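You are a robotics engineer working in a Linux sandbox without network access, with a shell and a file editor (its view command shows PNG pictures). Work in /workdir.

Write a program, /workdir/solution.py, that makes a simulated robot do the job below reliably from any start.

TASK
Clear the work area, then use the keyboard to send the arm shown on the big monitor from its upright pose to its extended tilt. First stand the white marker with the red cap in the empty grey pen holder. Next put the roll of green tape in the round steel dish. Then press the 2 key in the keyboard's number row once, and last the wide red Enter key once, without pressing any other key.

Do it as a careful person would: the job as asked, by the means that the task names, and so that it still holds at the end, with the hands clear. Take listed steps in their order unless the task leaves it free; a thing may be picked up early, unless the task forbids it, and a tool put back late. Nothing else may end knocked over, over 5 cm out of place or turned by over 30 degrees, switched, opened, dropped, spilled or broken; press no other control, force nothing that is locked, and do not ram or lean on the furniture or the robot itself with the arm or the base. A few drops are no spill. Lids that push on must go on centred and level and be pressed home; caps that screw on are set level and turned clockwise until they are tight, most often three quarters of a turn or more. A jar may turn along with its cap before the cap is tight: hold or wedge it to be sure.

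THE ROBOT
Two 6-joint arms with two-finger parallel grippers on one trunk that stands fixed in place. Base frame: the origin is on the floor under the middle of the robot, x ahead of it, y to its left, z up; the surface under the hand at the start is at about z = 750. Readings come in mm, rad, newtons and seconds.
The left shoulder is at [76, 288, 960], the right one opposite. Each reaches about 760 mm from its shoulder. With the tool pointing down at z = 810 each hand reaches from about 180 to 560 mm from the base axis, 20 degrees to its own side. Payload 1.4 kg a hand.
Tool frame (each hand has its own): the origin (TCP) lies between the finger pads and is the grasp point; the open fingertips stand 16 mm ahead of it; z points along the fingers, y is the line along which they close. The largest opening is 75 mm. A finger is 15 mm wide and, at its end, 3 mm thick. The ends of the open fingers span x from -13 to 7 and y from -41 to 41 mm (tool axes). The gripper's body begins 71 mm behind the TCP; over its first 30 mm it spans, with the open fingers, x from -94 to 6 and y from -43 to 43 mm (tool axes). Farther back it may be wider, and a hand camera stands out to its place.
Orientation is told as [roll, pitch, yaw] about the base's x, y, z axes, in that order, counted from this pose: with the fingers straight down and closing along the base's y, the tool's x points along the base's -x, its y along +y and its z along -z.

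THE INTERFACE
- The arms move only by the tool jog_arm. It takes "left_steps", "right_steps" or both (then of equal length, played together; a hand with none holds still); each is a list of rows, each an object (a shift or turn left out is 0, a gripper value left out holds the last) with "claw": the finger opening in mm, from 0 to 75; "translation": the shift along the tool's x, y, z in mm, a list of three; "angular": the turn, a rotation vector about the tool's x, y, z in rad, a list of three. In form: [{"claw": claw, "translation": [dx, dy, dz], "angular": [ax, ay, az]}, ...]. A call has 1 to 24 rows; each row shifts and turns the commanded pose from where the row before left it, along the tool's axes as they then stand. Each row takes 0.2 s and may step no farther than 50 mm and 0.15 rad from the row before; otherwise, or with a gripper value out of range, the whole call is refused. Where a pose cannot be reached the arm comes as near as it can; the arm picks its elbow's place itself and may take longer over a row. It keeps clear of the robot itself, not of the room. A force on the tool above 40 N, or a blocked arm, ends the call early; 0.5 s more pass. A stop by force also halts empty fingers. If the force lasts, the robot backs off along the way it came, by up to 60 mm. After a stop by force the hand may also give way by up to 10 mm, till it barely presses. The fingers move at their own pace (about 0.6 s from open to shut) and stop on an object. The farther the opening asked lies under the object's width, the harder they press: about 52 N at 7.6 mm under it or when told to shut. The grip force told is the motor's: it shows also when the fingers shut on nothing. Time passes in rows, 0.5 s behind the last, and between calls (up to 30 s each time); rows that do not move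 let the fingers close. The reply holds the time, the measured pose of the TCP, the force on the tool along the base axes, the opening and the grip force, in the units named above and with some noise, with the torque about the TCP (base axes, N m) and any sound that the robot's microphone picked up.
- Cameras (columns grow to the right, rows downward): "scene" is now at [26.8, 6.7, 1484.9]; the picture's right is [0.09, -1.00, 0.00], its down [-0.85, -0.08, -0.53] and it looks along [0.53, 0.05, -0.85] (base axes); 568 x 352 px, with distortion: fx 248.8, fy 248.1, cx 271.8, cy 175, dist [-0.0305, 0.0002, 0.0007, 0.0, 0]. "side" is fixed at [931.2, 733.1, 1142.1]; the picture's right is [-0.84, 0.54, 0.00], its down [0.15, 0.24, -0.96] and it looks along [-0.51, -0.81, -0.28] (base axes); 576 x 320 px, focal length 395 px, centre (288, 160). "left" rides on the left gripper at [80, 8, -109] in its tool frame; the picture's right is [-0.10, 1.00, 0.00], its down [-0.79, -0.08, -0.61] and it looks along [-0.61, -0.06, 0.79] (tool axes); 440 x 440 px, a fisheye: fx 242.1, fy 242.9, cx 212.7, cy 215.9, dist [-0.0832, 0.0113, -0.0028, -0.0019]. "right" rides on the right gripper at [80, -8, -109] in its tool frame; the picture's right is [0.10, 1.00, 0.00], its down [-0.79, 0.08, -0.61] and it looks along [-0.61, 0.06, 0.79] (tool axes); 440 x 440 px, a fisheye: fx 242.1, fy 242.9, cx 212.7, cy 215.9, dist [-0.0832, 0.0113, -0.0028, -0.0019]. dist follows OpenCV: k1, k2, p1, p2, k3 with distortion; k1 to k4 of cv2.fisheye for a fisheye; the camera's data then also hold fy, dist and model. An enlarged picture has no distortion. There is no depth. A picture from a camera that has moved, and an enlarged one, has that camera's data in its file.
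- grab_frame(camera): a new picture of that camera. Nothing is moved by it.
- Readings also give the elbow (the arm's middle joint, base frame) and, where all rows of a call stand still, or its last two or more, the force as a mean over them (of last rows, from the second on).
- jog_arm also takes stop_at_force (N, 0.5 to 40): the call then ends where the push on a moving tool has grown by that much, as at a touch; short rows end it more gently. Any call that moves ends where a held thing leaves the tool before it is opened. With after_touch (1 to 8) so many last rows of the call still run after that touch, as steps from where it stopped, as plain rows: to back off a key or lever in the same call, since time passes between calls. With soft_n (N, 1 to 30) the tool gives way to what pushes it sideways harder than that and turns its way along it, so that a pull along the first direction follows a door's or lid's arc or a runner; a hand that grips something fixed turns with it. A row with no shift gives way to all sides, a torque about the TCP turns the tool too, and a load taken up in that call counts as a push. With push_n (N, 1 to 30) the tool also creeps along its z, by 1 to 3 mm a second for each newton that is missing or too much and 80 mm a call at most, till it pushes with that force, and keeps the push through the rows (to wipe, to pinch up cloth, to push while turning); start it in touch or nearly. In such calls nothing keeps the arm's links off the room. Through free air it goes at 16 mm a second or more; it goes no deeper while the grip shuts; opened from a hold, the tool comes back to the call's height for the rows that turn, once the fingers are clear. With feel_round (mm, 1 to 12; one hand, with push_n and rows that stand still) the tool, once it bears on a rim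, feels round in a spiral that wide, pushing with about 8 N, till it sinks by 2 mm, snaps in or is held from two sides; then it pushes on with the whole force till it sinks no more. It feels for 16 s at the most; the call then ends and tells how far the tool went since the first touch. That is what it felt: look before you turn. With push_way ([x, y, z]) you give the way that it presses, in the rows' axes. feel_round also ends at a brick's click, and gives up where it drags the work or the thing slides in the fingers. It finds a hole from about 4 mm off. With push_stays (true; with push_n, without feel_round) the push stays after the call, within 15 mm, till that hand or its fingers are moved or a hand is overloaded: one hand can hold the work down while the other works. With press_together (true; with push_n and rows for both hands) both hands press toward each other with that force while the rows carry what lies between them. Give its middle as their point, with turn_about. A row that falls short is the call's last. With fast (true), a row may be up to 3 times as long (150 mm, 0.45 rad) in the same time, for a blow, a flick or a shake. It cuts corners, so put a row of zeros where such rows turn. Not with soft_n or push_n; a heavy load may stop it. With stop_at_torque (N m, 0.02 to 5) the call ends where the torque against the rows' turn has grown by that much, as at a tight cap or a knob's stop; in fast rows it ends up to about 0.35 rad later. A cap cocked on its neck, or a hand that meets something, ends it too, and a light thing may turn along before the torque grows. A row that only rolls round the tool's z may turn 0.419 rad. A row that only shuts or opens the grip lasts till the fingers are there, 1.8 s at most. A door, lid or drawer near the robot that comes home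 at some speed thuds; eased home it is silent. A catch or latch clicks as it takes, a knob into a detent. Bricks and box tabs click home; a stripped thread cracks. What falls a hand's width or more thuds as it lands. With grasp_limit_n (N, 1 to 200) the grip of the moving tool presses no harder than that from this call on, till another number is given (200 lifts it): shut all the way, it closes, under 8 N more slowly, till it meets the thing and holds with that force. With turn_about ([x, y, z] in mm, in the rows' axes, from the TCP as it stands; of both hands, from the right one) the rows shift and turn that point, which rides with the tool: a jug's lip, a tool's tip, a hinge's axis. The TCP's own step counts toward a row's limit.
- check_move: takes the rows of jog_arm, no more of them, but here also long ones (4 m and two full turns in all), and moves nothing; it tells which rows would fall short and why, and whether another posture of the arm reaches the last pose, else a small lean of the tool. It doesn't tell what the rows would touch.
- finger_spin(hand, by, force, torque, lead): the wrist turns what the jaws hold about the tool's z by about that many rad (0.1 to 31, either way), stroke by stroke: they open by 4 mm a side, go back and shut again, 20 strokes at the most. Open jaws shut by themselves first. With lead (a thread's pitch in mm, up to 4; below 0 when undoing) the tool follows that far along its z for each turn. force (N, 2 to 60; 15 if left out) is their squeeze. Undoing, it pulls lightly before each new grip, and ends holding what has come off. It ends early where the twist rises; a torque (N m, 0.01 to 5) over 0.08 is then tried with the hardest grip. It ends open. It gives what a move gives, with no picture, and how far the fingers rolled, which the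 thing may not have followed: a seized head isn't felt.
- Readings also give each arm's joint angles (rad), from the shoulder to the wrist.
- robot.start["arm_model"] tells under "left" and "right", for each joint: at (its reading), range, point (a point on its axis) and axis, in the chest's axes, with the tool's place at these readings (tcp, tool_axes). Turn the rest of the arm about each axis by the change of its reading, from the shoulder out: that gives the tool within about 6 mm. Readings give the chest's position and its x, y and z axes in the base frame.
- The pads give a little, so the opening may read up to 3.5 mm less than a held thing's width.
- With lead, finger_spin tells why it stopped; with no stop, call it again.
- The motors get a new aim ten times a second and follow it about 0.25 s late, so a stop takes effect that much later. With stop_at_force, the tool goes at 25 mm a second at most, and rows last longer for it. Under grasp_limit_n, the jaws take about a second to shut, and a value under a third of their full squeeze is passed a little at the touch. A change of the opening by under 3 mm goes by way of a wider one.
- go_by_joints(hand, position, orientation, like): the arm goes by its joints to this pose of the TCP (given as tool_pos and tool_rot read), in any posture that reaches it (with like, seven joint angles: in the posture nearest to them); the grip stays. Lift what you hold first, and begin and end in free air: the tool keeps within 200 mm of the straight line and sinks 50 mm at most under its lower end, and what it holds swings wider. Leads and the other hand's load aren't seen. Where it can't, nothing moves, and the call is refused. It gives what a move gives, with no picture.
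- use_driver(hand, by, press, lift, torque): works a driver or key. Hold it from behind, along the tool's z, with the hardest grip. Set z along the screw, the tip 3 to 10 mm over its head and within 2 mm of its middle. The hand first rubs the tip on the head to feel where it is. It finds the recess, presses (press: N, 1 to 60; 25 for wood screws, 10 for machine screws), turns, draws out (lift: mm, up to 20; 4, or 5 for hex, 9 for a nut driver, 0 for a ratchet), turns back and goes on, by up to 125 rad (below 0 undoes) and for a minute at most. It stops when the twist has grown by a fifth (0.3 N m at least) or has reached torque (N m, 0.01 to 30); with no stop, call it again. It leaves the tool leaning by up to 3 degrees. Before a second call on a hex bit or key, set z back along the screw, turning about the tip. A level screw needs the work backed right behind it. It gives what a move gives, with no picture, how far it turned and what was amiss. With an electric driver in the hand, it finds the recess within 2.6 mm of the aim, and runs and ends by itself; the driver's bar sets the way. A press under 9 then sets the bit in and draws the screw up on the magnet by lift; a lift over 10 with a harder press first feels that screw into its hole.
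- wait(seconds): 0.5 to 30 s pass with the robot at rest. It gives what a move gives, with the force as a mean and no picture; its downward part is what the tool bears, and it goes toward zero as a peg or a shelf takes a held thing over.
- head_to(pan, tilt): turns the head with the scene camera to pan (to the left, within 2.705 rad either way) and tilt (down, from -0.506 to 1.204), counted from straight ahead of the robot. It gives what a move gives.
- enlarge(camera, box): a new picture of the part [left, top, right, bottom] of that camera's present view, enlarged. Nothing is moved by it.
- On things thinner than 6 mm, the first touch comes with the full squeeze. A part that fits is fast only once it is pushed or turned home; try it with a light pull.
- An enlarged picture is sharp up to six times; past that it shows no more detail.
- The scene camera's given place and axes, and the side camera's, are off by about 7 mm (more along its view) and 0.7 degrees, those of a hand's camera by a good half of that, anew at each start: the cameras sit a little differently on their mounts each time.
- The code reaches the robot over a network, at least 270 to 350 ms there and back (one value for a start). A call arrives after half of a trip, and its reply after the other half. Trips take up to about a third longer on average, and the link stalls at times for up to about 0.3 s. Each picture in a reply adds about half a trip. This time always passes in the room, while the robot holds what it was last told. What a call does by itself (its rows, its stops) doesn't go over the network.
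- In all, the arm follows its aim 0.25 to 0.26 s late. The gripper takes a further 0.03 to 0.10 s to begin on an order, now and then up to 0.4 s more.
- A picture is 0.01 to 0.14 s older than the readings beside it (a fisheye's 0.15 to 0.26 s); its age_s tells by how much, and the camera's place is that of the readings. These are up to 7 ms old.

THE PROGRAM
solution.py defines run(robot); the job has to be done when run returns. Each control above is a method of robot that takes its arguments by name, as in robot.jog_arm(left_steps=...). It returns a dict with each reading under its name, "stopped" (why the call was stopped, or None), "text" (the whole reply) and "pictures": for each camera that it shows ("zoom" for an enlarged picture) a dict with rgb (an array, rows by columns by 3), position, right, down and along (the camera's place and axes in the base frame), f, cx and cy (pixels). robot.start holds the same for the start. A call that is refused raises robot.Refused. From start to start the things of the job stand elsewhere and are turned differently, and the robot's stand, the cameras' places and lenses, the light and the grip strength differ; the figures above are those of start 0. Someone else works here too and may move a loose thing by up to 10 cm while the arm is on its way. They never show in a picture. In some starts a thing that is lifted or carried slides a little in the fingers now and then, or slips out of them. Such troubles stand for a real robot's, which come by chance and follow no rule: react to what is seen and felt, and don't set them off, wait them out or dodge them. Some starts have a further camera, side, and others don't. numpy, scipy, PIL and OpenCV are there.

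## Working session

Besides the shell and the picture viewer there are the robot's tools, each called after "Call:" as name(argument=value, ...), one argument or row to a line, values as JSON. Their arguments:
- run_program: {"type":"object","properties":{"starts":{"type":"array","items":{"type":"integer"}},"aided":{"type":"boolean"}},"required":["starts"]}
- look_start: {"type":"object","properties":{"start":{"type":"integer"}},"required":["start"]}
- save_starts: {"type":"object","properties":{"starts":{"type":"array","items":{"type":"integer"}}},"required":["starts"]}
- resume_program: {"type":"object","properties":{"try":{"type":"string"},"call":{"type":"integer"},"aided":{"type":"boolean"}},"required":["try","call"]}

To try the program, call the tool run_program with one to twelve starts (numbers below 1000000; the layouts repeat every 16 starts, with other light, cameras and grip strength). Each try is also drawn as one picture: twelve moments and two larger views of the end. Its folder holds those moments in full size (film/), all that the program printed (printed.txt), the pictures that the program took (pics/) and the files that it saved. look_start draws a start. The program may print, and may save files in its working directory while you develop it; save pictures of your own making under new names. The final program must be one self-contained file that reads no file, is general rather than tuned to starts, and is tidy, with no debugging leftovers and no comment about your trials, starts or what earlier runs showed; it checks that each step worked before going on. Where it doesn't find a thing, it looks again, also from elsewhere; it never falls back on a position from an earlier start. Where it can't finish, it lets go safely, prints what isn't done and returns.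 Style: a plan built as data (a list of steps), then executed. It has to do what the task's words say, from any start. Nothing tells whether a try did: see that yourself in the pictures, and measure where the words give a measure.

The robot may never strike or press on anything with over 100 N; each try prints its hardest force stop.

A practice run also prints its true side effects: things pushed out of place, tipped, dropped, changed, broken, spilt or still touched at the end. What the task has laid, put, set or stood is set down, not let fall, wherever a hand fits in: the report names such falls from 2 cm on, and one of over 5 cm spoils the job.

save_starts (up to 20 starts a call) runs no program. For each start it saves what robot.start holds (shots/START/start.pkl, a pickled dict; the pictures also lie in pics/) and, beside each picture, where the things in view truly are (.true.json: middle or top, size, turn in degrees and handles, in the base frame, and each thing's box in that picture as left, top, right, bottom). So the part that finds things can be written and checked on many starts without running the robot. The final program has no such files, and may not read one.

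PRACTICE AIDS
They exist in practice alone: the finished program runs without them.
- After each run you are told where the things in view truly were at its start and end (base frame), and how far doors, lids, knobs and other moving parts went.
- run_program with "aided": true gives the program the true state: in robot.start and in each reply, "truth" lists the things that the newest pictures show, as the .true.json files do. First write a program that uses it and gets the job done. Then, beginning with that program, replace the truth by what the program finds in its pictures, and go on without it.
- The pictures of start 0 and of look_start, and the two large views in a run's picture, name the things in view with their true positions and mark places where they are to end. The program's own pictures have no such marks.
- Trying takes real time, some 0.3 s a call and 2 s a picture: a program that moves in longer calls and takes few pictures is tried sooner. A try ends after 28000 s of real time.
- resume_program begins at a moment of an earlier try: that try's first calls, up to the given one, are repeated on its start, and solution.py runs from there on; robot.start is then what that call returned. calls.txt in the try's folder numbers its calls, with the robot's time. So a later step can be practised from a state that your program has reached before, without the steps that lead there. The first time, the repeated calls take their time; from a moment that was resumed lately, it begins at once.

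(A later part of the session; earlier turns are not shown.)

```bash
cd /workdir; cat src/d_arm.py src/e_eyes.py
```

```text
# ---------------------------------------------------------------- moving an arm

FRICTION_LAG = np.array([2.5, 12, 6, 5.5, 6, 5]) / 1000  # how far each joint stops short of its aim
REST_POSTURES = np.array([[1.0, 0.13, 1.6, 1.4, 0, 0], [-0.1, 0.55, 1.0, 1.4, 0, 0]])  # aside, and ahead


def jog_rows(step):
    """Rows, each within the limits, that add up to a change of the tool's pose."""
    whole = np.r_[step[:3, 3], rotation_vector(step)]
    count = int(max(norm(whole[:3]) / 48, norm(whole[3:]) / 0.145)) + 1
    poses = nudge(np.linspace(0, whole, count + 1))
    return [{"translation": part[:3, 3].tolist(), "angular": rotation_vector(part).tolist()}
            for part in inverse(poses[:-1]) @ poses[1:]]


@dataclass
class Load:
    """A thing in a hand."""
    handling: "Handling"
    grip: np.ndarray    # the tool's pose in the thing's frame
    origin: np.ndarray  # the thing's pose before it was lifted


class Arm:
    """One arm. Its joints are as the motors read them; its tool poses are those believed true."""

    def __init__(self, world, side):
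        self.world, self.side = world, side
        self.aim, self.aim_exact = self.read_pose(), False
        self.mount = inverse(self.aim) @ stated_pose(world.readings["pictures"][side])
        self.rests = REST_POSTURES * [SIDES[side], 1, 1, 1, 1, 1]
        self.lag = FRICTION_LAG.copy()
        self.load = None

    def reading(self, name):
        return self.world.readings[f"{self.side}_{name}"]

    def read_pose(self):
        rotation = Rotation.from_euler("xyz", self.reading("tool_rot")).as_rotvec()
        return shift(self.reading("tool_pos")) @ turn(rotation) @ TOOL_DOWN

    @property
    def joints(self):
        return solve_joints(self.side, self.read_pose())

    @property
    def opening(self):
        return self.reading("grip_width")

    @property
    def tool(self):
        return self.links(self.joints)[-1]

    def offsets(self, state):
        return state[self.side, "joints"] + state[self.side, "play"]

    def links(self, joints, state=None):
        state = state or self.world.belief.state
        return [shift(state[self.side, "root"]) @ link for link in link_poses(self.side, joints + self.offsets(state))]

    def solve(self, tools):
        state = self.world.belief.state
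        return solve_joints(self.side, shift(-state[self.side, "root"]) @ tools) - self.offsets(state)

    def gaps(self, joints, opening, spared=None, load=None):
        """The balls of the arm and its load at lists of joints: their middles, radii and free room."""
        links = self.links(joints)
        parts = body_parts(self.side, opening)
        if load:
            shape = load.handling.shape
            parts["load"] = 6, np.c_[carry(inverse(load.grip), shape[:, :3]), shape[:, 3]]
        placed = {name: carry(links[index], rows[:, :3]) for name, (index, rows) in parts.items()}
        other_root = arm_root(self.side) * [1, -1, 1]
        gaps = []
        for name, middles in placed.items():
            gap = np.minimum(self.world.clearance(middles, spared),
                             segment_distance(middles, other_root - 60 * Z, other_root + 260 * Z) - 90)
            if name in ("finger", "thumb", "camera", "load"):
                for link in ("upper arm", "forearm"):
                    gap = np.minimum(gap, segment_distance(middles, placed[link][:, :1], placed[link][:, -1:]) - 50)
            gaps.append(gap)
        radii = np.concatenate([rows[:, 3] for _, rows in parts.values()])
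        return np.concatenate(list(placed.values()), 1), radii, np.concatenate(gaps, 1) - radii

    def hiding(self, joints, sight):
        """How much the arm blocks a line of sight at lists of joints, from 0 to 1."""
        middles, radii, _ = self.gaps(joints, self.opening)
        return ramp((segment_distance(middles, *sight) - radii).min(1), 35, -15)

    def awkwardness(self, tools, opening, spared=None, least_margin=2.0):
        """What speaks against each tool pose: joints near their limits and tight room."""
        joints = self.solve(tools)
        room = joint_room(joints)
        costs = np.full(room.shape[:-1], np.inf)
        reached = room.min(-1) > 0
        if reached.any():
            middles, radii, gaps = self.gaps(joints[reached], opening, spared)
            from_pads = norm((carry(inverse(tools[reached]), middles) - PINCH) * [1, 0, 1])
            margins = np.maximum(least_margin, np.minimum(0.2 * from_pads, 30))
            free = np.minimum((gaps / margins).min(1), 1)
            costs[reached] = np.exp(-room[reached] / 0.15).sum(1) + np.where(free > 0.3, 6 * (1 - free) ** 2, np.inf)
        return costs

    def path_costs(self, paths):
        """The lengths of paths, and what speaks against them."""
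        flat = paths.reshape(-1, 6)
        middles, radii, gaps = self.gaps(flat, self.opening, load=self.load)
        gap = gaps.min(1).reshape(len(paths), -1)
        height = (middles[..., 2] - radii - DESK_Z).min(1).reshape(gap.shape)
        room = joint_room(paths).min(2)
        tight = ramp(gap, 35, -35) ** 2 * 4 + ramp(height, 65, 0) ** 2
        if self.load:
            places = (self.links(paths)[-1] @ inverse(self.load.grip))[..., :3, 3]
            stray = segment_distance(places, places[0, 0], places[0, -1] + Z)
            over_keys = ramp(self.world.beside_keyboard(places), self.load.handling.thing.size, 0)
            tight += (np.maximum(stray - 30, 0) / 100) ** 2 + 0.5 * over_keys
        length = norm(np.diff(paths, axis=1) * [1, 1, 1, 0.5, 0.5, 0.3]).sum(1)
        blocked = np.maximum(min(12, *gap[0, [0, -1]] - 3) - gap.min(1), 0) + 100 * np.maximum(
            min(0, room[0, 0]) - room.min(1), 0)
        return length * (1 + 8 * tight.mean(1)) + 10 * blocked, blocked > 0

    def route(self, goal):
        """A smooth path of joints to the goal, bent round what is in the way."""
        share = np.linspace(0, 1, 25)[:, None]
        bows = np.hstack([np.sin(np.pi * share), np.sin(2 * np.pi * share) / 2, np.sin(3 * np.pi * share) / 4])
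        path = self.joints + share * (goal - self.joints)
        size = min(1.0, norm(goal - self.joints))
        for round_, spread in enumerate([0.25, 0.15, 0.08, 0.05] + [0.5, 0.3, 0.15, 0.08] * 3):
            bends = self.world.random.normal(0, spread * size, (60, 3, 6))
            bends[0] = 0
            paths = path + bows @ bends
            costs, blocked = self.path_costs(paths)
            path = paths[costs.argmin()]
            if round_ % 4 == 3 and not blocked[costs.argmin()]:
                return path
        raise Setback(f"the {self.side} arm finds no free way")

    def timed(self, path, stride):
        """The path in steps of one row, which begin and end gently."""
        poses = forward(self.side, path)
        steps = inverse(poses[:-1]) @ poses[1:]
        run = np.r_[0, np.cumsum(np.maximum(norm(steps[:, :3, 3]), 290 * norm(rotation_vector(steps))) + 1e-9)]
        count = int(run[-1] / stride) + 3
        pace = np.minimum(np.minimum(np.arange(count) + 1, count - np.arange(count)), 3)
        marks = np.cumsum(pace) / pace.sum() * run[-1]
        return np.transpose([np.interp(marks, run, angles) for angles in path.T])

    def jog(self, rows):
        for first in range(0, len(rows), 24):
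            reply = self.world.call("jog_arm", **{f"{self.side}_steps": rows[first:first + 24]})
            if reply["stopped"]:
                self.aim, self.aim_exact = self.read_pose(), False
                raise Setback(f"the {self.side} arm stopped: {reply['stopped']}")

    def follow(self, path):
        """Leads the joints along a path, aiming ahead by as much as friction holds them back."""
        start = self.joints
        ways = np.tanh(np.diff(path, axis=0, prepend=[start]) / 2e-4)
        aims = path + self.lag * ways
        poses = np.concatenate([[self.aim], forward(self.side, aims)])
        self.aim = poses[-1]
        self.jog([row for step in inverse(poses[:-1]) @ poses[1:] for row in jog_rows(step)])
        slid = (np.abs(ways[-1]) > 0.9) & ((self.joints - start) * ways[-1] > 0.003)
        felt = np.clip((aims[-1] - self.joints) * np.sign(ways[-1]), 0.3 * FRICTION_LAG, 2.2 * FRICTION_LAG)
        self.lag += 0.7 * (felt - self.lag) * slid

    def line(self, tool, stride=12):
        """A timed path on which the tool goes straight to a pose."""
        step = inverse(self.tool) @ tool
        path = self.solve(self.tool @ nudge(np.linspace(0, np.r_[step[:3, 3], rotation_vector(step)], 12)))
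        if joint_room(path[1:]).min() < min(-0.04, joint_room(self.joints).min()):
            raise Setback(f"the {self.side} arm cannot go straight there")
        return self.timed(path, stride)

    def miss(self, tool):
        """Where the pinch is, counted from where the pose would have it."""
        return carry(self.tool, PINCH) - carry(tool, PINCH)

    def slide(self, tool, tolerance=np.inf, stride=12):
        """Goes straight to a pose, and corrects what is left beyond the tolerance."""
        self.follow(self.line(tool, stride))
        for _ in range(3):
            if norm(self.miss(tool)) > tolerance:
                self.follow(self.line(tool))

    def travel(self, goal):
        """Brings the joints to a goal through free air."""
        if joint_room(goal).min() < -0.04:
            raise Setback(f"the {self.side} arm does not reach there")
        if np.abs(goal - self.joints).max() > 0.025:
            self.follow(self.timed(self.route(goal), 38))

    def go(self, tool):
        self.travel(self.solve(tool))

    def rise(self):
        """Lifts the hand clear of the desk, and makes sure where the motors aim."""
        height = np.clip(DESK_Z + 200 - self.tool[2, 3], 0, 70)
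        inward = unit(arm_root(self.side) - self.tool[:3, 3]) * [1, 1, 0]
        for offset in (Z, Z + 0.3 * inward, Z - 0.3 * inward, 0.5 * Z):
            raised = shift(offset * height) @ self.tool
            if height > 5 and joint_room(self.solve(raised)).min() > -0.02:
                self.slide(raised, stride=25)
                break
        if not self.aim_exact:
            self.aim = self.read_pose()
            self.world.call("go_by_joints", hand=self.side, position=self.reading("tool_pos"),
                            orientation=self.reading("tool_rot"), like=self.reading("joint angles"))
            self.aim_exact = True

    def rest(self, posture=0):
        if np.abs(self.rests[posture] - self.joints).max() > 0.1 or not self.aim_exact:
            self.rise()
            self.travel(self.rests[posture])

    def rest_clear_of(self, sight):
        self.rest((self.hiding(self.rests, sight) + [0, 0.2]).argmin())

    def set_fingers(self, opening):
        if abs(opening - self.opening) > 2:
            self.jog([{"claw": float(opening)}])
# ---------------------------------------------------------------- looking

MOVED_AT_MOST = 120.0  # how far around its last place a thing is sought first


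class Eyes:
    """Takes pictures and tells the world what they show."""

    def __init__(self, world, arms):
        self.world, self.arms = world, arms
        self.frames = dict(world.readings["pictures"])  # the newest whole picture of each camera
        self.keyboard_finder = KeyboardFinder()

    def view(self, camera, picture):
        arm = self.arms.get(camera)
        joints = arm and arm.joints

        def locate(state):
            if arm:
                return arm.links(joints, state)[-1] @ arm.mount @ nudge(state[camera, "mount"])
            return shift(state[camera, "root"]) @ stated_pose(picture) @ nudge(state[camera, "mount"] + state[camera, "play"])

        return View(picture, camera, locate, self.world.belief.state)

    def lens(self, camera):
        """The camera as it now stands, for telling where things would appear."""
        return self.view(camera, self.frames[camera])

    def shoot(self, camera, pixels=None):
        """A new picture: all that the camera sees, or enlarged around some pixels."""
        if camera in self.arms:
            self.world.call("wait", seconds=0.5)
        if pixels is not None:
            size = self.frames[camera]["rgb"].shape[1::-1]
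            low, high = np.clip([pixels.min(0), pixels.max(0)], 0, size)
            if 20 < min(high - low) and max(high - low) < (230 if camera in self.arms else 400):
                reply = self.world.call("enlarge", camera=camera, box=[*low.tolist(), *high.tolist()])
                return self.view(camera, reply["pictures"]["zoom"])
        self.frames[camera] = self.world.call("grab_frame", camera=camera)["pictures"][camera]
        return self.view(camera, self.frames[camera])

    def turn_head(self, pan, tilt):
        self.world.call("head_to", pan=float(np.clip(pan, -2.6, 2.6)), tilt=float(np.clip(tilt, 0, 1.15)))
        return self.look("scene")

    def look(self, camera, target=None, radius=0.0):
        """A new picture, enlarged around a target if one is given, with the arms marked as hiding."""
        pixels = None
        if target is not None:
            region, lens = ball_surfaces(balls(target, radius)), self.lens(camera)
            if camera == "scene" and not lens.shows(region).all():
                toward = target - lens.eye
                lens = self.turn_head(np.arctan2(toward[1], toward[0]), np.arctan2(-toward[2], norm(toward[:2])))
            pixels = lens.pixels(region)
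        view = self.shoot(camera, pixels)
        for side, arm in self.arms.items():
            links = arm.links(arm.joints)
            for name, (index, rows) in body_parts(side, arm.opening).items():
                if (side, name) != (camera, "camera"):
                    view.hide(carry(links[index], ball_surfaces(rows)))
        return view

    def free_arms(self):
        return [] if any(arm.load for arm in self.arms.values()) else list(self.arms.values())

    def sight(self, target):
        return np.asarray(self.frames["scene"]["position"]), target

    def clear_sight(self, target):
        for arm in self.free_arms():
            arm.rest_clear_of(self.sight(target))

    def sweep(self):
        """Yields wide views with the head turned ever elsewhere, then with the arms elsewhere too."""
        for posture in range(len(REST_POSTURES)):
            for arm in self.free_arms():
                arm.rest(posture)
            for pan in (0.0, -0.9, 0.9):
                yield self.turn_head(pan, 0.95)

    def look_past_load(self, camera, target=None, radius=0.0):
        view = self.look(camera, target, radius)
        for arm in self.arms.values():
            if arm.load:
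                view.hide(carry(arm.tool @ inverse(arm.load.grip), ball_surfaces(arm.load.handling.shape)))
        return view

    def spot(self, camera, thing, around=None, radius=MOVED_AT_MOST):
        """Looks for a resting thing near a place, or else its last one; tells whether it was seen."""
        around = self.world.place(thing) if around is None else around
        view = self.look_past_load(camera, around, thing.size + radius)
        pose = find_resting(view, thing, around, radius + norm(np.array(thing.spot)), around[2] - thing.height)
        if pose is None or self.world.beside_keyboard(pose[:3, 3]) < 0:
            return False
        self.world.note_thing(view, thing, pose)
        return True

    def find(self, thing):
        """Finds a thing with the head's camera, wherever it is."""
        if thing in self.world.headings:
            self.clear_sight(self.world.place(thing))
            if self.spot("scene", thing):
                return
        z = DESK_Z + thing.height
        for view in self.sweep():
            spots = find_spots(view, thing.colour, z + thing.spot[2], thing.rings, ORIGIN, 950, 6)
            if any(self.spot("scene", thing, np.append(spot[:2], z), 50)
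                   for spot in spots if self.world.beside_keyboard(spot) > 0):
                return
        raise Setback(f"the {thing.name} is not to be seen")

    def glance(self, arm, thing):
        """Shifts a hand a little, so that its camera sees a thing past the fingers and their load."""
        view = self.look_past_load(arm.side)
        offsets = np.vstack([circle(radius, 15, 12) for radius in (60, 100)])
        shown = view.shows(self.world.place(thing) + circle(thing.size / 2, thing.height) - offsets[:, None]).mean(1)
        tools = shift(offsets) @ arm.tool
        costs = arm.awkwardness(tools, arm.opening) - 4 * shown + norm(offsets) / 100
        if np.isfinite(costs.min()):
            arm.go(tools[costs.argmin()])
        return self.spot(arm.side, thing)

    def spot_keyboard(self, camera, pose=None, doubt=20, middle=KEY_TOPS["U"], radius=190):
        pose = self.world.keyboard() if pose is None else pose
        view = self.look(camera, carry(pose, middle), radius)
        sighting = self.keyboard_finder.track(view, pose, doubt)
        if sighting:
            self.world.note_keyboard(view, *sighting)
        return bool(sighting)

    def find_keyboard(self):
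        if self.world.keyboard_known:
            self.clear_sight(carry(self.world.keyboard(), KEY_TOPS["U"]))
            if self.spot_keyboard("scene"):
                return
        for view in self.sweep():
            if any(self.spot_keyboard("scene", pose) for pose in self.keyboard_finder.guesses(view)):
                return
        raise Setback("the keyboard is not to be seen")

    def spot_fingertips(self, arm):
        tips = grid(7, [-arm.opening / 2, arm.opening / 2], 14)
        region = ball_surfaces(balls(carry(arm.tool, tips), 30))
        view = self.shoot(arm.side, self.lens(arm.side).pixels(region))
        seen, match, _ = fit_outline(view, lambda eye: finger_borders(eye, arm.opening), arm.tool, arm.tool,
                                  np.array([5, 5, 5, 0.01, 0.001, 0.01]), (10, 10, 7, 4, 2, 1, 1))
        if match > 0.75:
            self.world.note_fingertips(view, tips, carry(inverse(arm.tool) @ seen, tips), arm.mount)
        return match > 0.75

    def spot_load(self, arm):
        """Measures how a thing sits in the fingers, by the camera that sees more of it."""
        thing, pinch = arm.load.handling.thing, arm.tool @ shift(PINCH)
        starts = pinch @ turn(Y, [0, -0.15, 0.15, -0.3, 0.3, -0.5, 0.5]) @ shift(-PINCH) @ inverse(arm.load.grip)
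        fits = []
        for camera, slack in ((arm.side, [8, 1, 8, 0.02, 0.1, 0.02]), ("scene", [6, 3, 6, 0.02, 0.1, 0.02])):
            view = self.look(camera, starts[0, :3, 3], thing.size + 25)
            fits += [fit_outline(view, thing.borders, start, pinch, np.array(slack), least_shown=0.3) for start in starts]
        best = max(fits, key=lambda fit: fit.support)
        if best.support > 15:
            arm.load.grip = inverse(best.pose) @ arm.tool
        return best.support > 15

    def viewpoints(self, arm, target, nearest, farthest):
        """Tool poses, well in free air, from which a hand's camera looks down on a target."""
        away = target - arm_root(arm.side)
        swing, tilt, roll, distance = self.world.random.uniform(
            [-1.3, -0.4, -0.5, nearest], [1.3, 0.8, 0.5, farthest], (1500, 4)).T
        ahead = arm.mount[:3, 3] + distance[:, None] * unit(Z - 0.25 * X)
        tools = (shift(target) @ turn(Z, np.arctan2(away[1], away[0]) + swing) @ turn(X, roll)
                 @ pointing(ORIGIN, 0.0, tilt, ahead))
        steep = unit((tools @ arm.mount)[:, :3, 3] - target)[:, 2] > 0.55
        tools = tools[steep & (tools[:, 2, 3] > DESK_Z + 100)]
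        costs = arm.awkwardness(tools, arm.opening, least_margin=50)
        if costs.min() > 2:
            raise Setback(f"the {arm.side} hand has no place to look from")
        return tools[costs < costs.min() + 0.5]

    def peer(self, arm, target):
        """Brings a hand's camera to where it sees a target well."""
        tools = self.viewpoints(arm, target, 200, 290)
        arm.go(tools[(norm(arm.solve(tools) - arm.joints) + 3 * tools[:, 2, 2]).argmin()])

    def calibrate(self, arm):
        """Learns an arm's errors from its fingertips and from the keyboard seen in unlike postures."""
        arm.set_fingers(WIDE_OPEN)
        visited, sightings, fingertips = [], 0, 0
        while sightings < 4 or fingertips < 1:
            if len(visited) == 9:
                raise Setback(f"the {arm.side} hand's camera does not make out the keyboard and its fingers")
            if fingertips < 2:
                fingertips += self.spot_fingertips(arm)
            tools = self.viewpoints(arm, carry(self.world.keyboard(), KEY_TOPS["TK"[len(visited) % 2]]), 190, 330)
            joints = arm.solve(tools)
            novelty = norm(joints[:, None] - visited).min(1) if visited else -norm(joints - np.median(joints, 0))
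            arm.go(tools[novelty.argmax()])
            visited.append(arm.joints)
            sightings += self.spot_keyboard(arm.side, doubt=40)

    def read_monitor(self):
        """The lit button and the lean of the arm on the monitor behind the keyboard."""
        keyboard = self.world.keyboard()
        for aside in (0.0, -0.7, 0.7):
            wide = self.turn_head(heading(keyboard) + np.pi / 2 + aside, 0.4)
            for pixel in screen_guesses(wide):
                half = wide.focal * [0.45, 0.28]
                shown = read_screen(self.shoot("scene", np.array([pixel - half, pixel + half])), keyboard)
                if shown:
                    return shown
        raise Setback("the monitor cannot be read")
```

```bash
cd /workdir; cat src/f_job.py; cat dev/harness.py
```

```text
# ---------------------------------------------------------------- how the things are handled

HOVER = 50.0            # how high above a grip the hand stops to look
SET_DOWN_GAP = 2.0      # how far above its bed a thing is let go
KEY_CORNER = np.array([7.0, 0.0, 16.0])  # the edge of the shut fingers that presses a key
KEY_HOVER = 8.0


def grip_at(x, facing, tilt, height):
    """A tool pose in a thing's frame, as low as the fingertips may go over the surface under it."""
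    reach = KEY_CORNER[0] * abs(np.sin(tilt)) + (KEY_CORNER[2] - PINCH[2]) * np.cos(tilt)
    return pointing([x, 0, max(0, reach + 2 - height)], facing, tilt)


def marker_grips():
    """Grips near either end, with their costs; the end that is held comes to stand uppermost."""
    return [(grip_at(44 * end, facing, np.radians(tilt), MARKER.height), 1.2 * (end < 0) + (max(tilt - 30, 0) / 12) ** 2)
            for end in (1, 0, -1) for facing in (0, np.pi) for tilt in (-24, -16, -8, 0, 10, 20, 30, 38, 46)]


def tape_grips():
    return [(grip_at(-4 * (tilt > 40), 0, np.radians(tilt), TAPE.height), (tilt / 50) ** 2)
            for tilt in (0, 10, 20, 27, 33, 38, 43, 48, 52, 55)]


def marker_approaches(grip):
    """Tool poses that lead to a grip, with their costs; fingers set askew turn the marker into line."""
    skew, held = np.radians([0, -12, 12, -24, 24, -36, 36, -45, 45])[:, None], carry(grip, PINCH) * X
    return shift(held) @ turn(Z, skew) @ turn(X, [0, -0.08, 0.08]) @ shift(-held) @ grip, 6 * np.abs(skew)


def tape_approaches(grip):
    return turn(Z, full_turn(72)) @ grip, 0.0


def marker_berths(grip):
    """Poses of the marker standing in the holder, in the holder's frame, with their costs."""
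    lean = np.radians([0, -4, 4, -8, 8])[:, None]
    upright = shift(Z * (MARKER_HALF - 45)) @ turn(-Y, np.copysign(np.pi / 2, grip[0, 3]))
    pivot = Z * (45 + FLOOR_THICKNESS + 2 * SET_DOWN_GAP - HOLDER.height)
    return shift(pivot) @ turn(Z, full_turn(72)) @ turn(Y, lean) @ upright, (lean / 0.1) ** 2


def tape_berths(grip):
    """Poses of the tape on the dish's floor, in the dish's frame, with their costs."""
    lean = np.radians([0, 5, 10, 15, 20, -5, -10])[:, None]
    aside = np.array([0, -8, -16, -22, 8, 16])[:, None, None]
    z = FLOOR_THICKNESS + SET_DOWN_GAP - DISH_HEIGHT + TAPE_HALF * np.cos(lean) + TAPE_RADIUS * np.abs(np.sin(lean))
    squared = turn(Z, np.arctan2(grip[0, 1], grip[1, 1]))
    poses = turn(Z, full_turn(72)) @ shift(vectors(aside, 0, z)) @ turn(Y, lean) @ squared
    return poses, (lean / 0.25) ** 2 + (aside / 22) ** 2


@dataclass(frozen=True, eq=False)
class Handling:
    """How a thing is taken and put into its container."""
    thing: Thing
    container: Thing
    shape: np.ndarray     # the thing as balls
    width: float          # between the fingers
    opening: float        # of the fingers around it
    grips: list           # tool poses in the thing's frame, with their costs
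    approaches: Callable  # the tool poses at the resting thing that give a grip, with their costs
    berths: Callable      # its poses in the container for a grip, with their costs
    descent: float        # from over the container's rim down to the berth
    retreat: tuple        # afterwards: how far back along the fingers, and how far up
    evidence: np.ndarray  # points of the container's frame, of which some then have the thing's colour


MARKER_IN_HOLDER = Handling(
    MARKER, HOLDER, balls(grid(np.linspace(-58.5, 58.5, 9), 0, 0), 9), 2 * MARKER_RADIUS, 46.0, marker_grips(),
    marker_approaches, marker_berths, 108.0, (45, 10),
    grid(np.arange(-42, 43, 3), np.arange(-39, 40, 3), np.arange(70, 92, 3)))
TAPE_IN_DISH = Handling(
    TAPE, DISH, balls(circle(22, 0, 10), 10), 2 * TAPE_RADIUS, WIDE_OPEN, tape_grips(),
    tape_approaches, tape_berths, 56.0, (10, 55),
    np.vstack([circle(radius, z) for radius in range(10, 60, 4) for z in (-26, -22, -18)]))


def above(tool):
    """The pose from which the hand looks at a thing before it takes it."""
    return shift(HOVER * Z) @ tool @ shift(-8 * Z)


def resting_stances(arm, handling, grip, poses):
    """For each pose of the resting thing, the best tool pose for this grip and its cost."""
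    approaches, costs = handling.approaches(grip)
    tools = poses[:, None] @ approaches.reshape(-1, 4, 4)
    costs = np.broadcast_to(costs, approaches.shape[:-2]).ravel() + arm.awkwardness(tools, handling.opening, handling.thing)
    usable = np.isfinite(costs)
    if usable.any():
        costs[usable] += 0.3 * arm.awkwardness(above(tools[usable]), handling.opening, handling.thing)
    return tools[np.arange(len(poses)), costs.argmin(1)], costs.min(1)


def berth_stance(arm, handling, grip, sight):
    """The best tool pose for letting go in the container with this grip, and its cost."""
    berths, costs = handling.berths(grip)
    tools = arm.world.pose(handling.container) @ berths @ grip
    costs = costs + arm.awkwardness(tools, handling.opening, handling.thing)
    usable = np.isfinite(costs)
    if usable.any():
        hovers = shift(handling.descent * Z) @ tools[usable]
        for poses in (hovers, retreated(handling, tools[usable])):
            costs[usable] += 0.6 * arm.awkwardness(poses, handling.opening, handling.thing)
        costs[usable] += arm.hiding(np.nan_to_num(arm.solve(hovers)), sight)
    return tools[np.unravel_index(costs.argmin(), costs.shape)], costs.min()


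def retreated(handling, tool):
    back, up = handling.retreat
    return shift(up * Z) @ tool @ shift(-back * Z)


# ---------------------------------------------------------------- the work

class Worker:
    """The actions and checks of which the plan is made."""

    def __init__(self, robot):
        self.world = World(robot)
        self.arms = [Arm(self.world, side) for side in SIDES]
        self.eyes = Eyes(self.world, {arm.side: arm for arm in self.arms})
        self.calibrated = []
        self.presses = {}

    def survey(self):
        self.eyes.find_keyboard()
        for thing in THINGS:
            self.eyes.find(thing)
        for arm in self.arms:
            if arm not in self.calibrated:
                self.eyes.calibrate(self.alone(arm))
                self.calibrated.append(arm)

    def is_ready(self):
        return len(self.calibrated) == len(self.arms)

    def berth(self, arm, handling, grip):
        return berth_stance(arm, handling, grip, self.eyes.sight(self.world.place(handling.container)))

    def berth_costs(self, arm, handling):
        return np.array([cost + self.berth(arm, handling, grip)[1] for grip, cost in handling.grips])

    @staticmethod
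    def resting_costs(arm, handling, poses):
        return np.array([resting_stances(arm, handling, grip, poses)[1] for grip, _ in handling.grips])

    def bare_places(self, thing):
        """Poses in which the thing could lie on the bare desk near its place."""
        middle = np.append(self.world.place(thing)[:2], DESK_Z)
        view = self.eyes.look("scene", middle, 300)
        places = middle + grid(np.arange(-210, 211, 30), np.arange(-210, 211, 30), 0)
        patches = places[:, None] + np.vstack([circle(radius, 0) for radius in np.arange(5, thing.size + 35, 6)])
        logs = view.sample(view.logs, patches)
        wood = (is_wood(logs) > 0.5) & view.shows(patches)
        if wood.any():
            wood &= np.abs(logs - np.median(logs[wood], 0)).max(-1) < 0.45
        places = places[wood.mean(1) > 0.99] + Z * thing.height
        places = places[np.argsort(norm(places - middle))[:40]]
        return (shift(places)[:, None] @ turn(Z, thing.headings[::4])).reshape(-1, 4, 4)

    def choose_way(self, handling):
        """The arm that takes the thing, what each grip costs it later, and a stopover if one is needed."""
        now = self.world.pose(handling.thing)[None]
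        taking = np.array([self.resting_costs(arm, handling, now) for arm in self.arms])
        putting = np.array([self.berth_costs(arm, handling) for arm in self.arms])[..., None]
        direct = (taking + putting).min((1, 2))
        if np.isfinite(direct.min()):
            return self.arms[direct.argmin()], putting[direct.argmin(), :, 0], None
        stopovers = self.bare_places(handling.thing)
        if len(stopovers):
            there = np.array([self.resting_costs(arm, handling, stopovers) for arm in self.arms])
            costs = (taking + there).min(1) + (there + putting).min((0, 1)) + norm((stopovers - now)[:, :3, 3]) / 200
            if np.isfinite(costs.min()):
                index, stop = np.unravel_index(costs.argmin(), costs.shape)
                return self.arms[index], there[index, :, stop], stopovers[stop]
        raise Setback(f"no arm can bring the {handling.thing.name} into the {handling.container.name}")

    def put(self, handling):
        for thing in (handling.container, handling.thing):
            self.eyes.find(thing)
        for thing in (handling.container, handling.thing):
            arm = self.nearest_arm(self.world.place(thing))
            self.eyes.peer(arm, self.world.place(thing))
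            self.eyes.spot(arm.side, thing, radius=40)
        arm, later_costs, stopover = self.choose_way(handling)
        if stopover is not None:
            self.take(arm, handling, later_costs)
            self.lay_down(arm, stopover)
            self.eyes.spot(arm.side, handling.thing, radius=40)
            arm, later_costs, stopover = self.choose_way(handling)
            if stopover is not None:
                raise Setback(f"the {handling.thing.name} still lies badly")
        self.take(arm, handling, later_costs)
        self.stow(arm)

    def nearest_arm(self, place):
        return self.alone(min(self.arms, key=lambda arm: norm(place - arm_root(arm.side))))

    def alone(self, arm):
        """Sends the other arm out of this one's way."""
        for other in self.arms:
            if other is not arm:
                other.rest()
        return arm

    def take(self, arm, handling, later_costs):
        thing, world = handling.thing, self.world
        self.alone(arm).set_fingers(handling.opening)
        for _ in range(5):
            planned = world.pose(thing)
            costs = self.resting_costs(arm, handling, planned[None])[:, 0] + later_costs
            if np.isinf(costs.min()):
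                raise Setback(f"the {thing.name} cannot be taken where it lies")
            grip = handling.grips[costs.argmin()][0]
            tool = resting_stances(arm, handling, grip, planned[None])[0][0]
            arm.go(above(tool))
            container_was = world.place(handling.container)
            self.eyes.spot("scene", handling.container)
            if not (self.eyes.spot(arm.side, thing, radius=25) or self.eyes.spot(arm.side, thing)):
                raise Setback(f"the {thing.name} is gone from its place")
            seen = world.pose(thing) @ inverse(planned) @ tool
            if (np.abs(arm.solve(seen) - arm.solve(tool)).max() < 0.15 and norm((seen - tool)[:3, 3]) < 10
                    and norm(world.place(handling.container) - container_was) < 10):
                break
        else:
            raise Setback(f"the {thing.name} does not stay in its place")
        arm.slide(shift(22 * Z) @ seen @ shift(-2 * Z), tolerance=2)
        arm.slide(seen, tolerance=2.5, stride=8)
        arm.set_fingers(0)
        if abs(arm.opening - handling.width) > 7:
            arm.set_fingers(handling.opening)
            raise Setback(f"the fingers missed the {thing.name}")
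        arm.load = Load(handling, grip @ inverse(seen) @ arm.tool, world.pose(thing))
        del world.headings[thing]
        arm.slide(above(seen))
        self.eyes.spot_load(arm)

    def let_go(self, arm, away):
        arm.set_fingers(arm.load.handling.opening)
        arm.load = None
        arm.slide(away)

    def lay_down(self, arm, pose):
        handling = arm.load.handling
        tools, costs = resting_stances(arm, handling, arm.load.grip, (shift(SET_DOWN_GAP * Z) @ pose)[None])
        arm.go(above(tools[0]))
        arm.slide(tools[0], tolerance=3)
        self.let_go(arm, above(tools[0]))
        self.world.belief.estimate = self.world.belief.renewed(self.world.belief.estimate, handling.thing, pose[:3, 3], [10, 10, 1])
        self.world.belief.state = self.world.belief.split(self.world.belief.estimate[0])
        self.world.headings[handling.thing] = heading(pose)

    def stow(self, arm):
        handling = arm.load.handling
        thing, container, lift = handling.thing, handling.container, shift(handling.descent * Z)
        for _ in range(6):
            planned, grip = self.world.place(container), arm.load.grip
            tool, cost = self.berth(arm, handling, grip)
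            if np.isinf(cost):
                raise Setback(f"the {container.name} is out of reach with this grip")
            arm.go(lift @ tool)
            if not (self.eyes.spot("scene", container) | self.eyes.spot(arm.side, container, radius=30)):
                if not self.eyes.glance(arm, container):
                    self.eyes.find(container)
            moved = self.world.place(container) - planned
            if norm(moved) > 8:
                continue
            arm.go(lift @ tool)
            self.eyes.spot_load(arm)
            seen = shift(moved) @ tool @ inverse(grip) @ arm.load.grip
            slid = carry(grip @ inverse(arm.load.grip), handling.shape[:, :3]) - handling.shape[:, :3]
            if norm(slid).max() < 7 and joint_room(arm.solve(np.array([seen, lift @ seen]))).min() > -0.03:
                break
        else:
            raise Setback(f"the {thing.name} could not be lined up with the {container.name}")
        arm.slide(shift(-8 * Z) @ lift @ seen, tolerance=2.5)
        arm.slide(seen, tolerance=4)
        if arm.miss(seen)[2] > 10:
            arm.slide(lift @ seen)
            raise Setback(f"the {thing.name} does not go down into the {container.name}")
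        self.let_go(arm, retreated(handling, seen))
        self.world.holder_filled |= container is HOLDER

    def is_put(self, handling):
        """Whether the head and a hand see the thing's colour at the same points of the container."""
        self.eyes.find(handling.container)
        points = carry(self.world.pose(handling.container), handling.evidence)
        middle = points.mean(0)
        views = [self.eyes.look("scene", middle, 90)]
        arm = self.nearest_arm(middle)
        self.eyes.peer(arm, middle)
        views.append(self.eyes.look(arm.side, middle, 80))
        coloured = [view.sample(handling.thing.colour(view.logs), points) > 0.5 for view in views]
        return np.all(coloured, 0).sum() >= 15

    def press(self, legend):
        self.eyes.find_keyboard()
        key = KEY_TOPS[legend]
        tilts = np.radians([25, 20, 30, 36, 42])[:, None]
        stances = shift(key) @ turn(Z, full_turn(72)) @ pointing(-1.5 * X, 0.0, tilts, KEY_CORNER)
        costs = np.array([sum(arm.awkwardness(shift(height * Z) @ self.world.keyboard() @ stances, 0)
                              for height in (4, 40)) + ((tilts - tilts[0]) / 0.25) ** 2 for arm in self.arms])
        if np.isinf(costs.min()):
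            raise Setback(f"the {legend} key is out of reach")
        index, *which = np.unravel_index(costs.argmin(), costs.shape)
        arm = self.alone(self.arms[index])

        def at(height):
            return shift(height * Z) @ self.world.keyboard() @ stances[tuple(which)]

        arm.rise()
        arm.set_fingers(0)
        arm.go(at(40))
        for height in (40, 20) + (KEY_HOVER,) * 5:
            arm.slide(at(height), stride=6)
            if not self.eyes.spot_keyboard(arm.side, middle=key):
                raise Setback("the hand's camera does not make out the keys")
            if norm(arm.miss(at(KEY_HOVER)) * [1, 1, 0.7]) < 2:
                break
        else:
            raise Setback(f"the fingers do not come to rest over the {legend} key")
        depth = 5.5 + 2 * self.presses.get(legend, 0)
        self.presses[legend] = self.presses.get(legend, 0) + 1
        heights = [*np.linspace(KEY_HOVER, -depth, 5)[1:], -depth - 0.4, 3, 12, 25, 40]
        arm.follow(arm.solve(np.array([at(height) for height in heights])))

    def is_selected(self, legend):
        return self.eyes.read_monitor()[0] == int(legend)

    def is_tilted(self, _):
        for _ in range(3):
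            if self.eyes.read_monitor()[1] > np.radians(28):
                return True
            self.world.call("wait", seconds=3)
        return False

    def withdraw(self):
        """Sets down what a hand still holds, and takes both arms to their rest."""
        for arm in self.arms:
            if arm.load and arm.opening < 5:
                arm.load = None
            if arm.load:
                arm.rise()
                self.lay_down(arm, arm.load.origin)
            arm.rest()


@dataclass(frozen=True)
class Step:
    goal: str
    action: Callable
    check: Callable
    arguments: tuple = ()
    tries: int = 4


PLAN = [
    Step("find the things and calibrate the arms", Worker.survey, Worker.is_ready),
    Step("stand the marker in the pen holder", Worker.put, Worker.is_put, (MARKER_IN_HOLDER,), 6),
    Step("put the tape in the dish", Worker.put, Worker.is_put, (TAPE_IN_DISH,), 6),
    Step("press the 2 key", Worker.press, Worker.is_selected, ("2",)),
    Step("press the Enter key", Worker.press, Worker.is_tilted, ("Enter",)),
]


def attempt(action, *arguments):
    """The action's result, or None after a setback."""
    try:
        return action(*arguments)
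    except Setback as setback:
        print(f"Setback: {setback}")
        return None


def carry_out(worker, step):
    for _ in range(step.tries):
        attempt(worker.withdraw)
        attempt(step.action, worker, *step.arguments)
        attempt(worker.withdraw)
        if attempt(step.check, worker, *step.arguments):
            return True
    return False


def run(robot):
    worker = Worker(robot)
    for index, step in enumerate(PLAN):
        if not carry_out(worker, step):
            print("Not done: " + "; ".join(left.goal for left in PLAN[index:]))
            break
        print(f"Done: {step.goal}")
    attempt(worker.withdraw)
"""Dev wrapper: records calls, prints diagnostics."""
import pickle,time,traceback,os,functools
import numpy as np, cv2
import prog
from prog import *
np.set_printoptions(precision=1,suppress=True,linewidth=200)
NAMES={MARKER:'marker pen',HOLDER:'pen holder',TAPE:'insulating tape',DISH:'steel parts dish'}
LOG=[];OUT=[];TRUTH={};CLOCK=[0];ECHO=[False]
def say(*a):
    s=f"[{len(LOG)} {CLOCK[0]:.0f}s] "+' '.join(str(x) for x in a);OUT.append(s)
    if ECHO[0]: print(s)
class Rec:
    def __init__(s,robot): s.robot=robot;s.start=robot.start;s.Refused=robot.Refused;LOG.append(('start',{},robot.start))
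    def __getattr__(s,name):
        def f(**k):
            try: r=getattr(s.robot,name)(**k)
            except s.Refused as e: LOG.append((name,k,str(e)));raise
            LOG.append((name,k,r));CLOCK[0]=r.get('clock',CLOCK[0])
            for t in r.get('truth',[]): TRUTH[t['name']]=t
            for l in r.get('text','').split('\n'):
                if 'sound' in l.lower() or 'heard' in l.lower(): say('SOUND',l)
            return r
        return f
def short(x):
    if isinstance(x,(Thing,)): return x.name
    if isinstance(x,Handling): return x.thing.name
    if isinstance(x,Arm): return x.side
    if isinstance(x,np.ndarray): return str(x[:3,3] if x.shape==(4,4) else x) if x.size<=16 else '..'
    if isinstance(x,tuple): return '('+','.join(short(y) for y in x)+')'
    if isinstance(x,float): return f'{x:.2f}'
    return str(x)[:30]
def wrap(cls,name,after=None,before=False):
    f=getattr(cls,name)
    @functools.wraps(f)
    def g(self,*a,**k):
        if before: say('>',name,*map(short,a))
        r=f(self,*a,**k)
        if not before: say(name,*([self.side] if isinstance(self,Arm) else []),*map(short,a),'->',short(r),after(self,r,*a,**k) if after else '')
        return r
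    setattr(cls,name,g)
FITS=[]
_fit=prog.fit_outline
def fit(view,borders,*a,**k):
    r=_fit(view,borders,*a,**k);FITS.append((len(LOG),view,borders,r,len(a)>3));del FITS[:-400];return r
prog.fit_outline=fit
def best(rough=False):
    c=[f for f in FITS if f[0]==len(LOG) and (rough or not f[4])]
    return max(c,key=lambda f:f[3][1]) if c else None
SHOTS=[]
def shot(tag,rough=False,b=None):
    b=b or best(rough)
    if b is None: return 'nofit'
    n,v,borders,(T,m,su),_=b
    P=v.pixels(carry(T,borders(carry(inverse(T),v.eye))[:,0]));c=(P.min(0)+P.max(0))/2;r=np.ptp(P,axis=0).max()*.65;k=110/r
    M=np.array([[k,0,110-k*c[0]],[0,k,110-k*c[1]]]);im=cv2.warpAffine((v.rgb*(.6+.4*v.clear[...,None])).astype(np.uint8)[:,:,::-1].copy(),M,(220,220))
    for p in P: cv2.circle(im,tuple(((p-c)*k+110).round().astype(int).tolist()),0,(255,60,0),-1)
    cv2.putText(im,f'{n} {v.camera[0]} {tag} {m:.2f}',(2,12),0,.45,(0,0,255));SHOTS.append(im)
    return f'{v.camera[0]} match {m:.2f} sup {su:.0f}'
def true_pos(th):
    t=TRUTH.get(NAMES[th])
    return None if t is None else np.array(t['centre'])+(Z*20.5 if th is DISH else 0)
def a_spot(s,r,camera,thing,*a,**k):
    t=true_pos(thing)
    return shot(thing.name[:4])+(f" at {s.world.place(thing)} h {np.degrees(s.world.headings[thing]):.0f}"+(f" ERR {s.world.place(thing)-t}" if t is not None else '') if r else '')
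def a_load(s,r,arm,*a,**k):
    if not arm.load: return 'gone'
    th=arm.load.handling.thing;t=true_pos(th);G=arm.load.grip
    return ' | '.join(shot('load',b=max(F,key=lambda f:f[3][2])) for F in(FITS[-14:-7],FITS[-7:]))+f" pinch {carry(G,PINCH)} tilt {np.degrees(np.arcsin(-G[2,0])):.1f} x {G[:3,0]*10} y {G[:3,1]*10} w {arm.opening}"+(f" ERR {(arm.tool@inverse(G))[:3,3]-t}" if t is not None else '')
def a_kb(s,r,camera,*a,**k):
    st=s.world.belief.state;t=TRUTH.get('two key')
    return f"kb {st['keyboard']*[1,1,57.3]}"+(f" j {np.degrees(st[camera,'joints'])} root {st[camera,'root']} m {st[camera,'mount']*[1,1,1,57,57,57]} play {np.degrees(st[camera,'play'])*10}" if camera!='scene' else '')
wrap(Eyes,'spot',a_spot);wrap(Eyes,'spot_load',a_load);wrap(Eyes,'spot_keyboard',a_kb);wrap(Eyes,'read_monitor')
wrap(Eyes,'spot_fingertips',lambda s,r,arm:shot('fing',True)+f" m {s.world.belief.state[arm.side,'mount']*[1,1,1,57,57,57]}")
for n in('go','slide'): wrap(Arm,n,lambda s,r,t,*a,**k:f"miss {s.miss(t)} lag {s.lag*1000} F {s.reading('contact_force')}")
wrap(Arm,'set_fingers',lambda s,r,o:s.opening)
wrap(Worker,'choose_way')
for n in('take','stow','lay_down'): wrap(Worker,n,before=True)
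def pr(*a): say('PRINT',*a);ECHO[0] or print(*a)
prog.print=pr
def save(folder='.'):
    open(folder+'/diag.txt','w').write('\n'.join(OUT)+'\n')
    if SHOTS:
        rows=-(-len(SHOTS)//8);M=np.zeros((rows*220,8*220,3),np.uint8)
        for i,im in enumerate(SHOTS): M[i//8*220:i//8*220+220,i%8*220:i%8*220+220]=im
        cv2.imwrite(folder+'/fits.jpg',M)
def run(robot):
    t=time.process_time()
    try: prog.run(Rec(robot))
    except Exception: print(traceback.format_exc()[-1500:])
    print(f'cpu {time.process_time()-t:.0f}s calls {len(LOG)}')
    save();pickle.dump(LOG,open('log.pkl','wb'))
```

```bash
cd /workdir; ls runs; for s in 16 22 26 1 2 3 5 7; do echo "== $s"; grep -E "SOUND|PRINT" runs/007_start$s/diag.txt | cut -c1-200; done; df -h /workdir | tail -1; du -sh runs; nproc
```

```text
002_start1
003_start1
003_start10
003_start12
003_start6
003_start7
004_start1
005_start4
006_start0
006_start10
006_start11
006_start6
007_start1
007_start16
007_start2
007_start22
007_start26
007_start3
007_start5
007_start7
== 16
[76 117s] PRINT Done: find the things and calibrate the arms
[117 185s] PRINT Done: stand the marker in the pen holder
[190 319s] PRINT Done: put the tape in the dish
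[205 347s] SOUND heard: click
[210 354s] PRINT Done: press the 2 key
[224 378s] SOUND heard: click
[229 386s] PRINT Done: press the Enter key
== 22
[63 109s] PRINT Done: find the things and calibrate the arms
[83 140s] PRINT Setback: the fingers missed the marker
[133 224s] PRINT Done: stand the marker in the pen holder
[177 295s] PRINT Done: put the tape in the dish
[192 322s] SOUND heard: click
[197 332s] PRINT Done: press the 2 key
[217 361s] SOUND heard: click
[222 370s] PRINT Done: press the Enter key
== 26
[85 140s] PRINT Done: find the things and calibrate the arms
[134 219s] PRINT Done: stand the marker in the pen holder
[184 300s] PRINT Done: put the tape in the dish
[205 335s] SOUND heard: click
[210 344s] PRINT Done: press the 2 key
[217 355s] PRINT Setback: the hand's camera does not make out the keys
[238 393s] PRINT Setback: the hand's camera does not make out the keys
[259 430s] PRINT Setback: the hand's camera does not make out the keys
[280 467s] PRINT Setback: the hand's camera does not make out the keys
[294 494s] PRINT Not done: press the Enter key
== 1
[67 110s] PRINT Done: find the things and calibrate the arms
[106 171s] PRINT Done: stand the marker in the pen holder
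[153 258s] PRINT Done: put the tape in the dish
[177 294s] SOUND heard: click
[182 302s] PRINT Done: press the 2 key
[199 327s] SOUND heard: click
[204 335s] PRINT Done: press the Enter key
== 2
[58 86s] PRINT Setback: the right hand has no place to look from
[93 147s] PRINT Done: find the things and calibrate the arms
[133 211s] PRINT Done: stand the marker in the pen holder
[187 310s] PRINT Done: put the tape in the dish
[202 335s] SOUND heard: click
[207 342s] PRINT Done: press the 2 key
[221 364s] SOUND heard: click
[226 372s] PRINT Done: press the Enter key
== 3
[79 125s] PRINT Setback: the right hand's camera does not make out the keyboard and its fingers
[110 185s] PRINT Done: find the things and calibrate the arms
[150 255s] PRINT Done: stand the marker in the pen holder
[203 353s] PRINT Done: put the tape in the dish
[218 380s] SOUND heard: click
[223 388s] PRINT Done: press the 2 key
[237 410s] SOUND heard: click
[242 419s] PRINT Done: press the Enter key
== 5
[68 115s] PRINT Done: find the things and calibrate the arms
[108 181s] PRINT Done: stand the marker in the pen holder
[167 270s] PRINT Done: put the tape in the dish
[182 298s] SOUND heard: click
[187 305s] PRINT Done: press the 2 key
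[201 328s] SOUND heard: click
[206 336s] PRINT Done: press the Enter key
== 7
[61 106s] PRINT Done: find the things and calibrate the arms
[99 165s] PRINT Done: stand the marker in the pen holder
[151 262s] PRINT Done: put the tape in the dish
[166 288s] SOUND heard: click
[171 295s] PRINT Done: press the 2 key
[194 328s] SOUND heard: click
[199 336s] PRINT Done: press the Enter key
/dev/vda        252G  2.8G   79G   4% /
1.3G	runs
2
```

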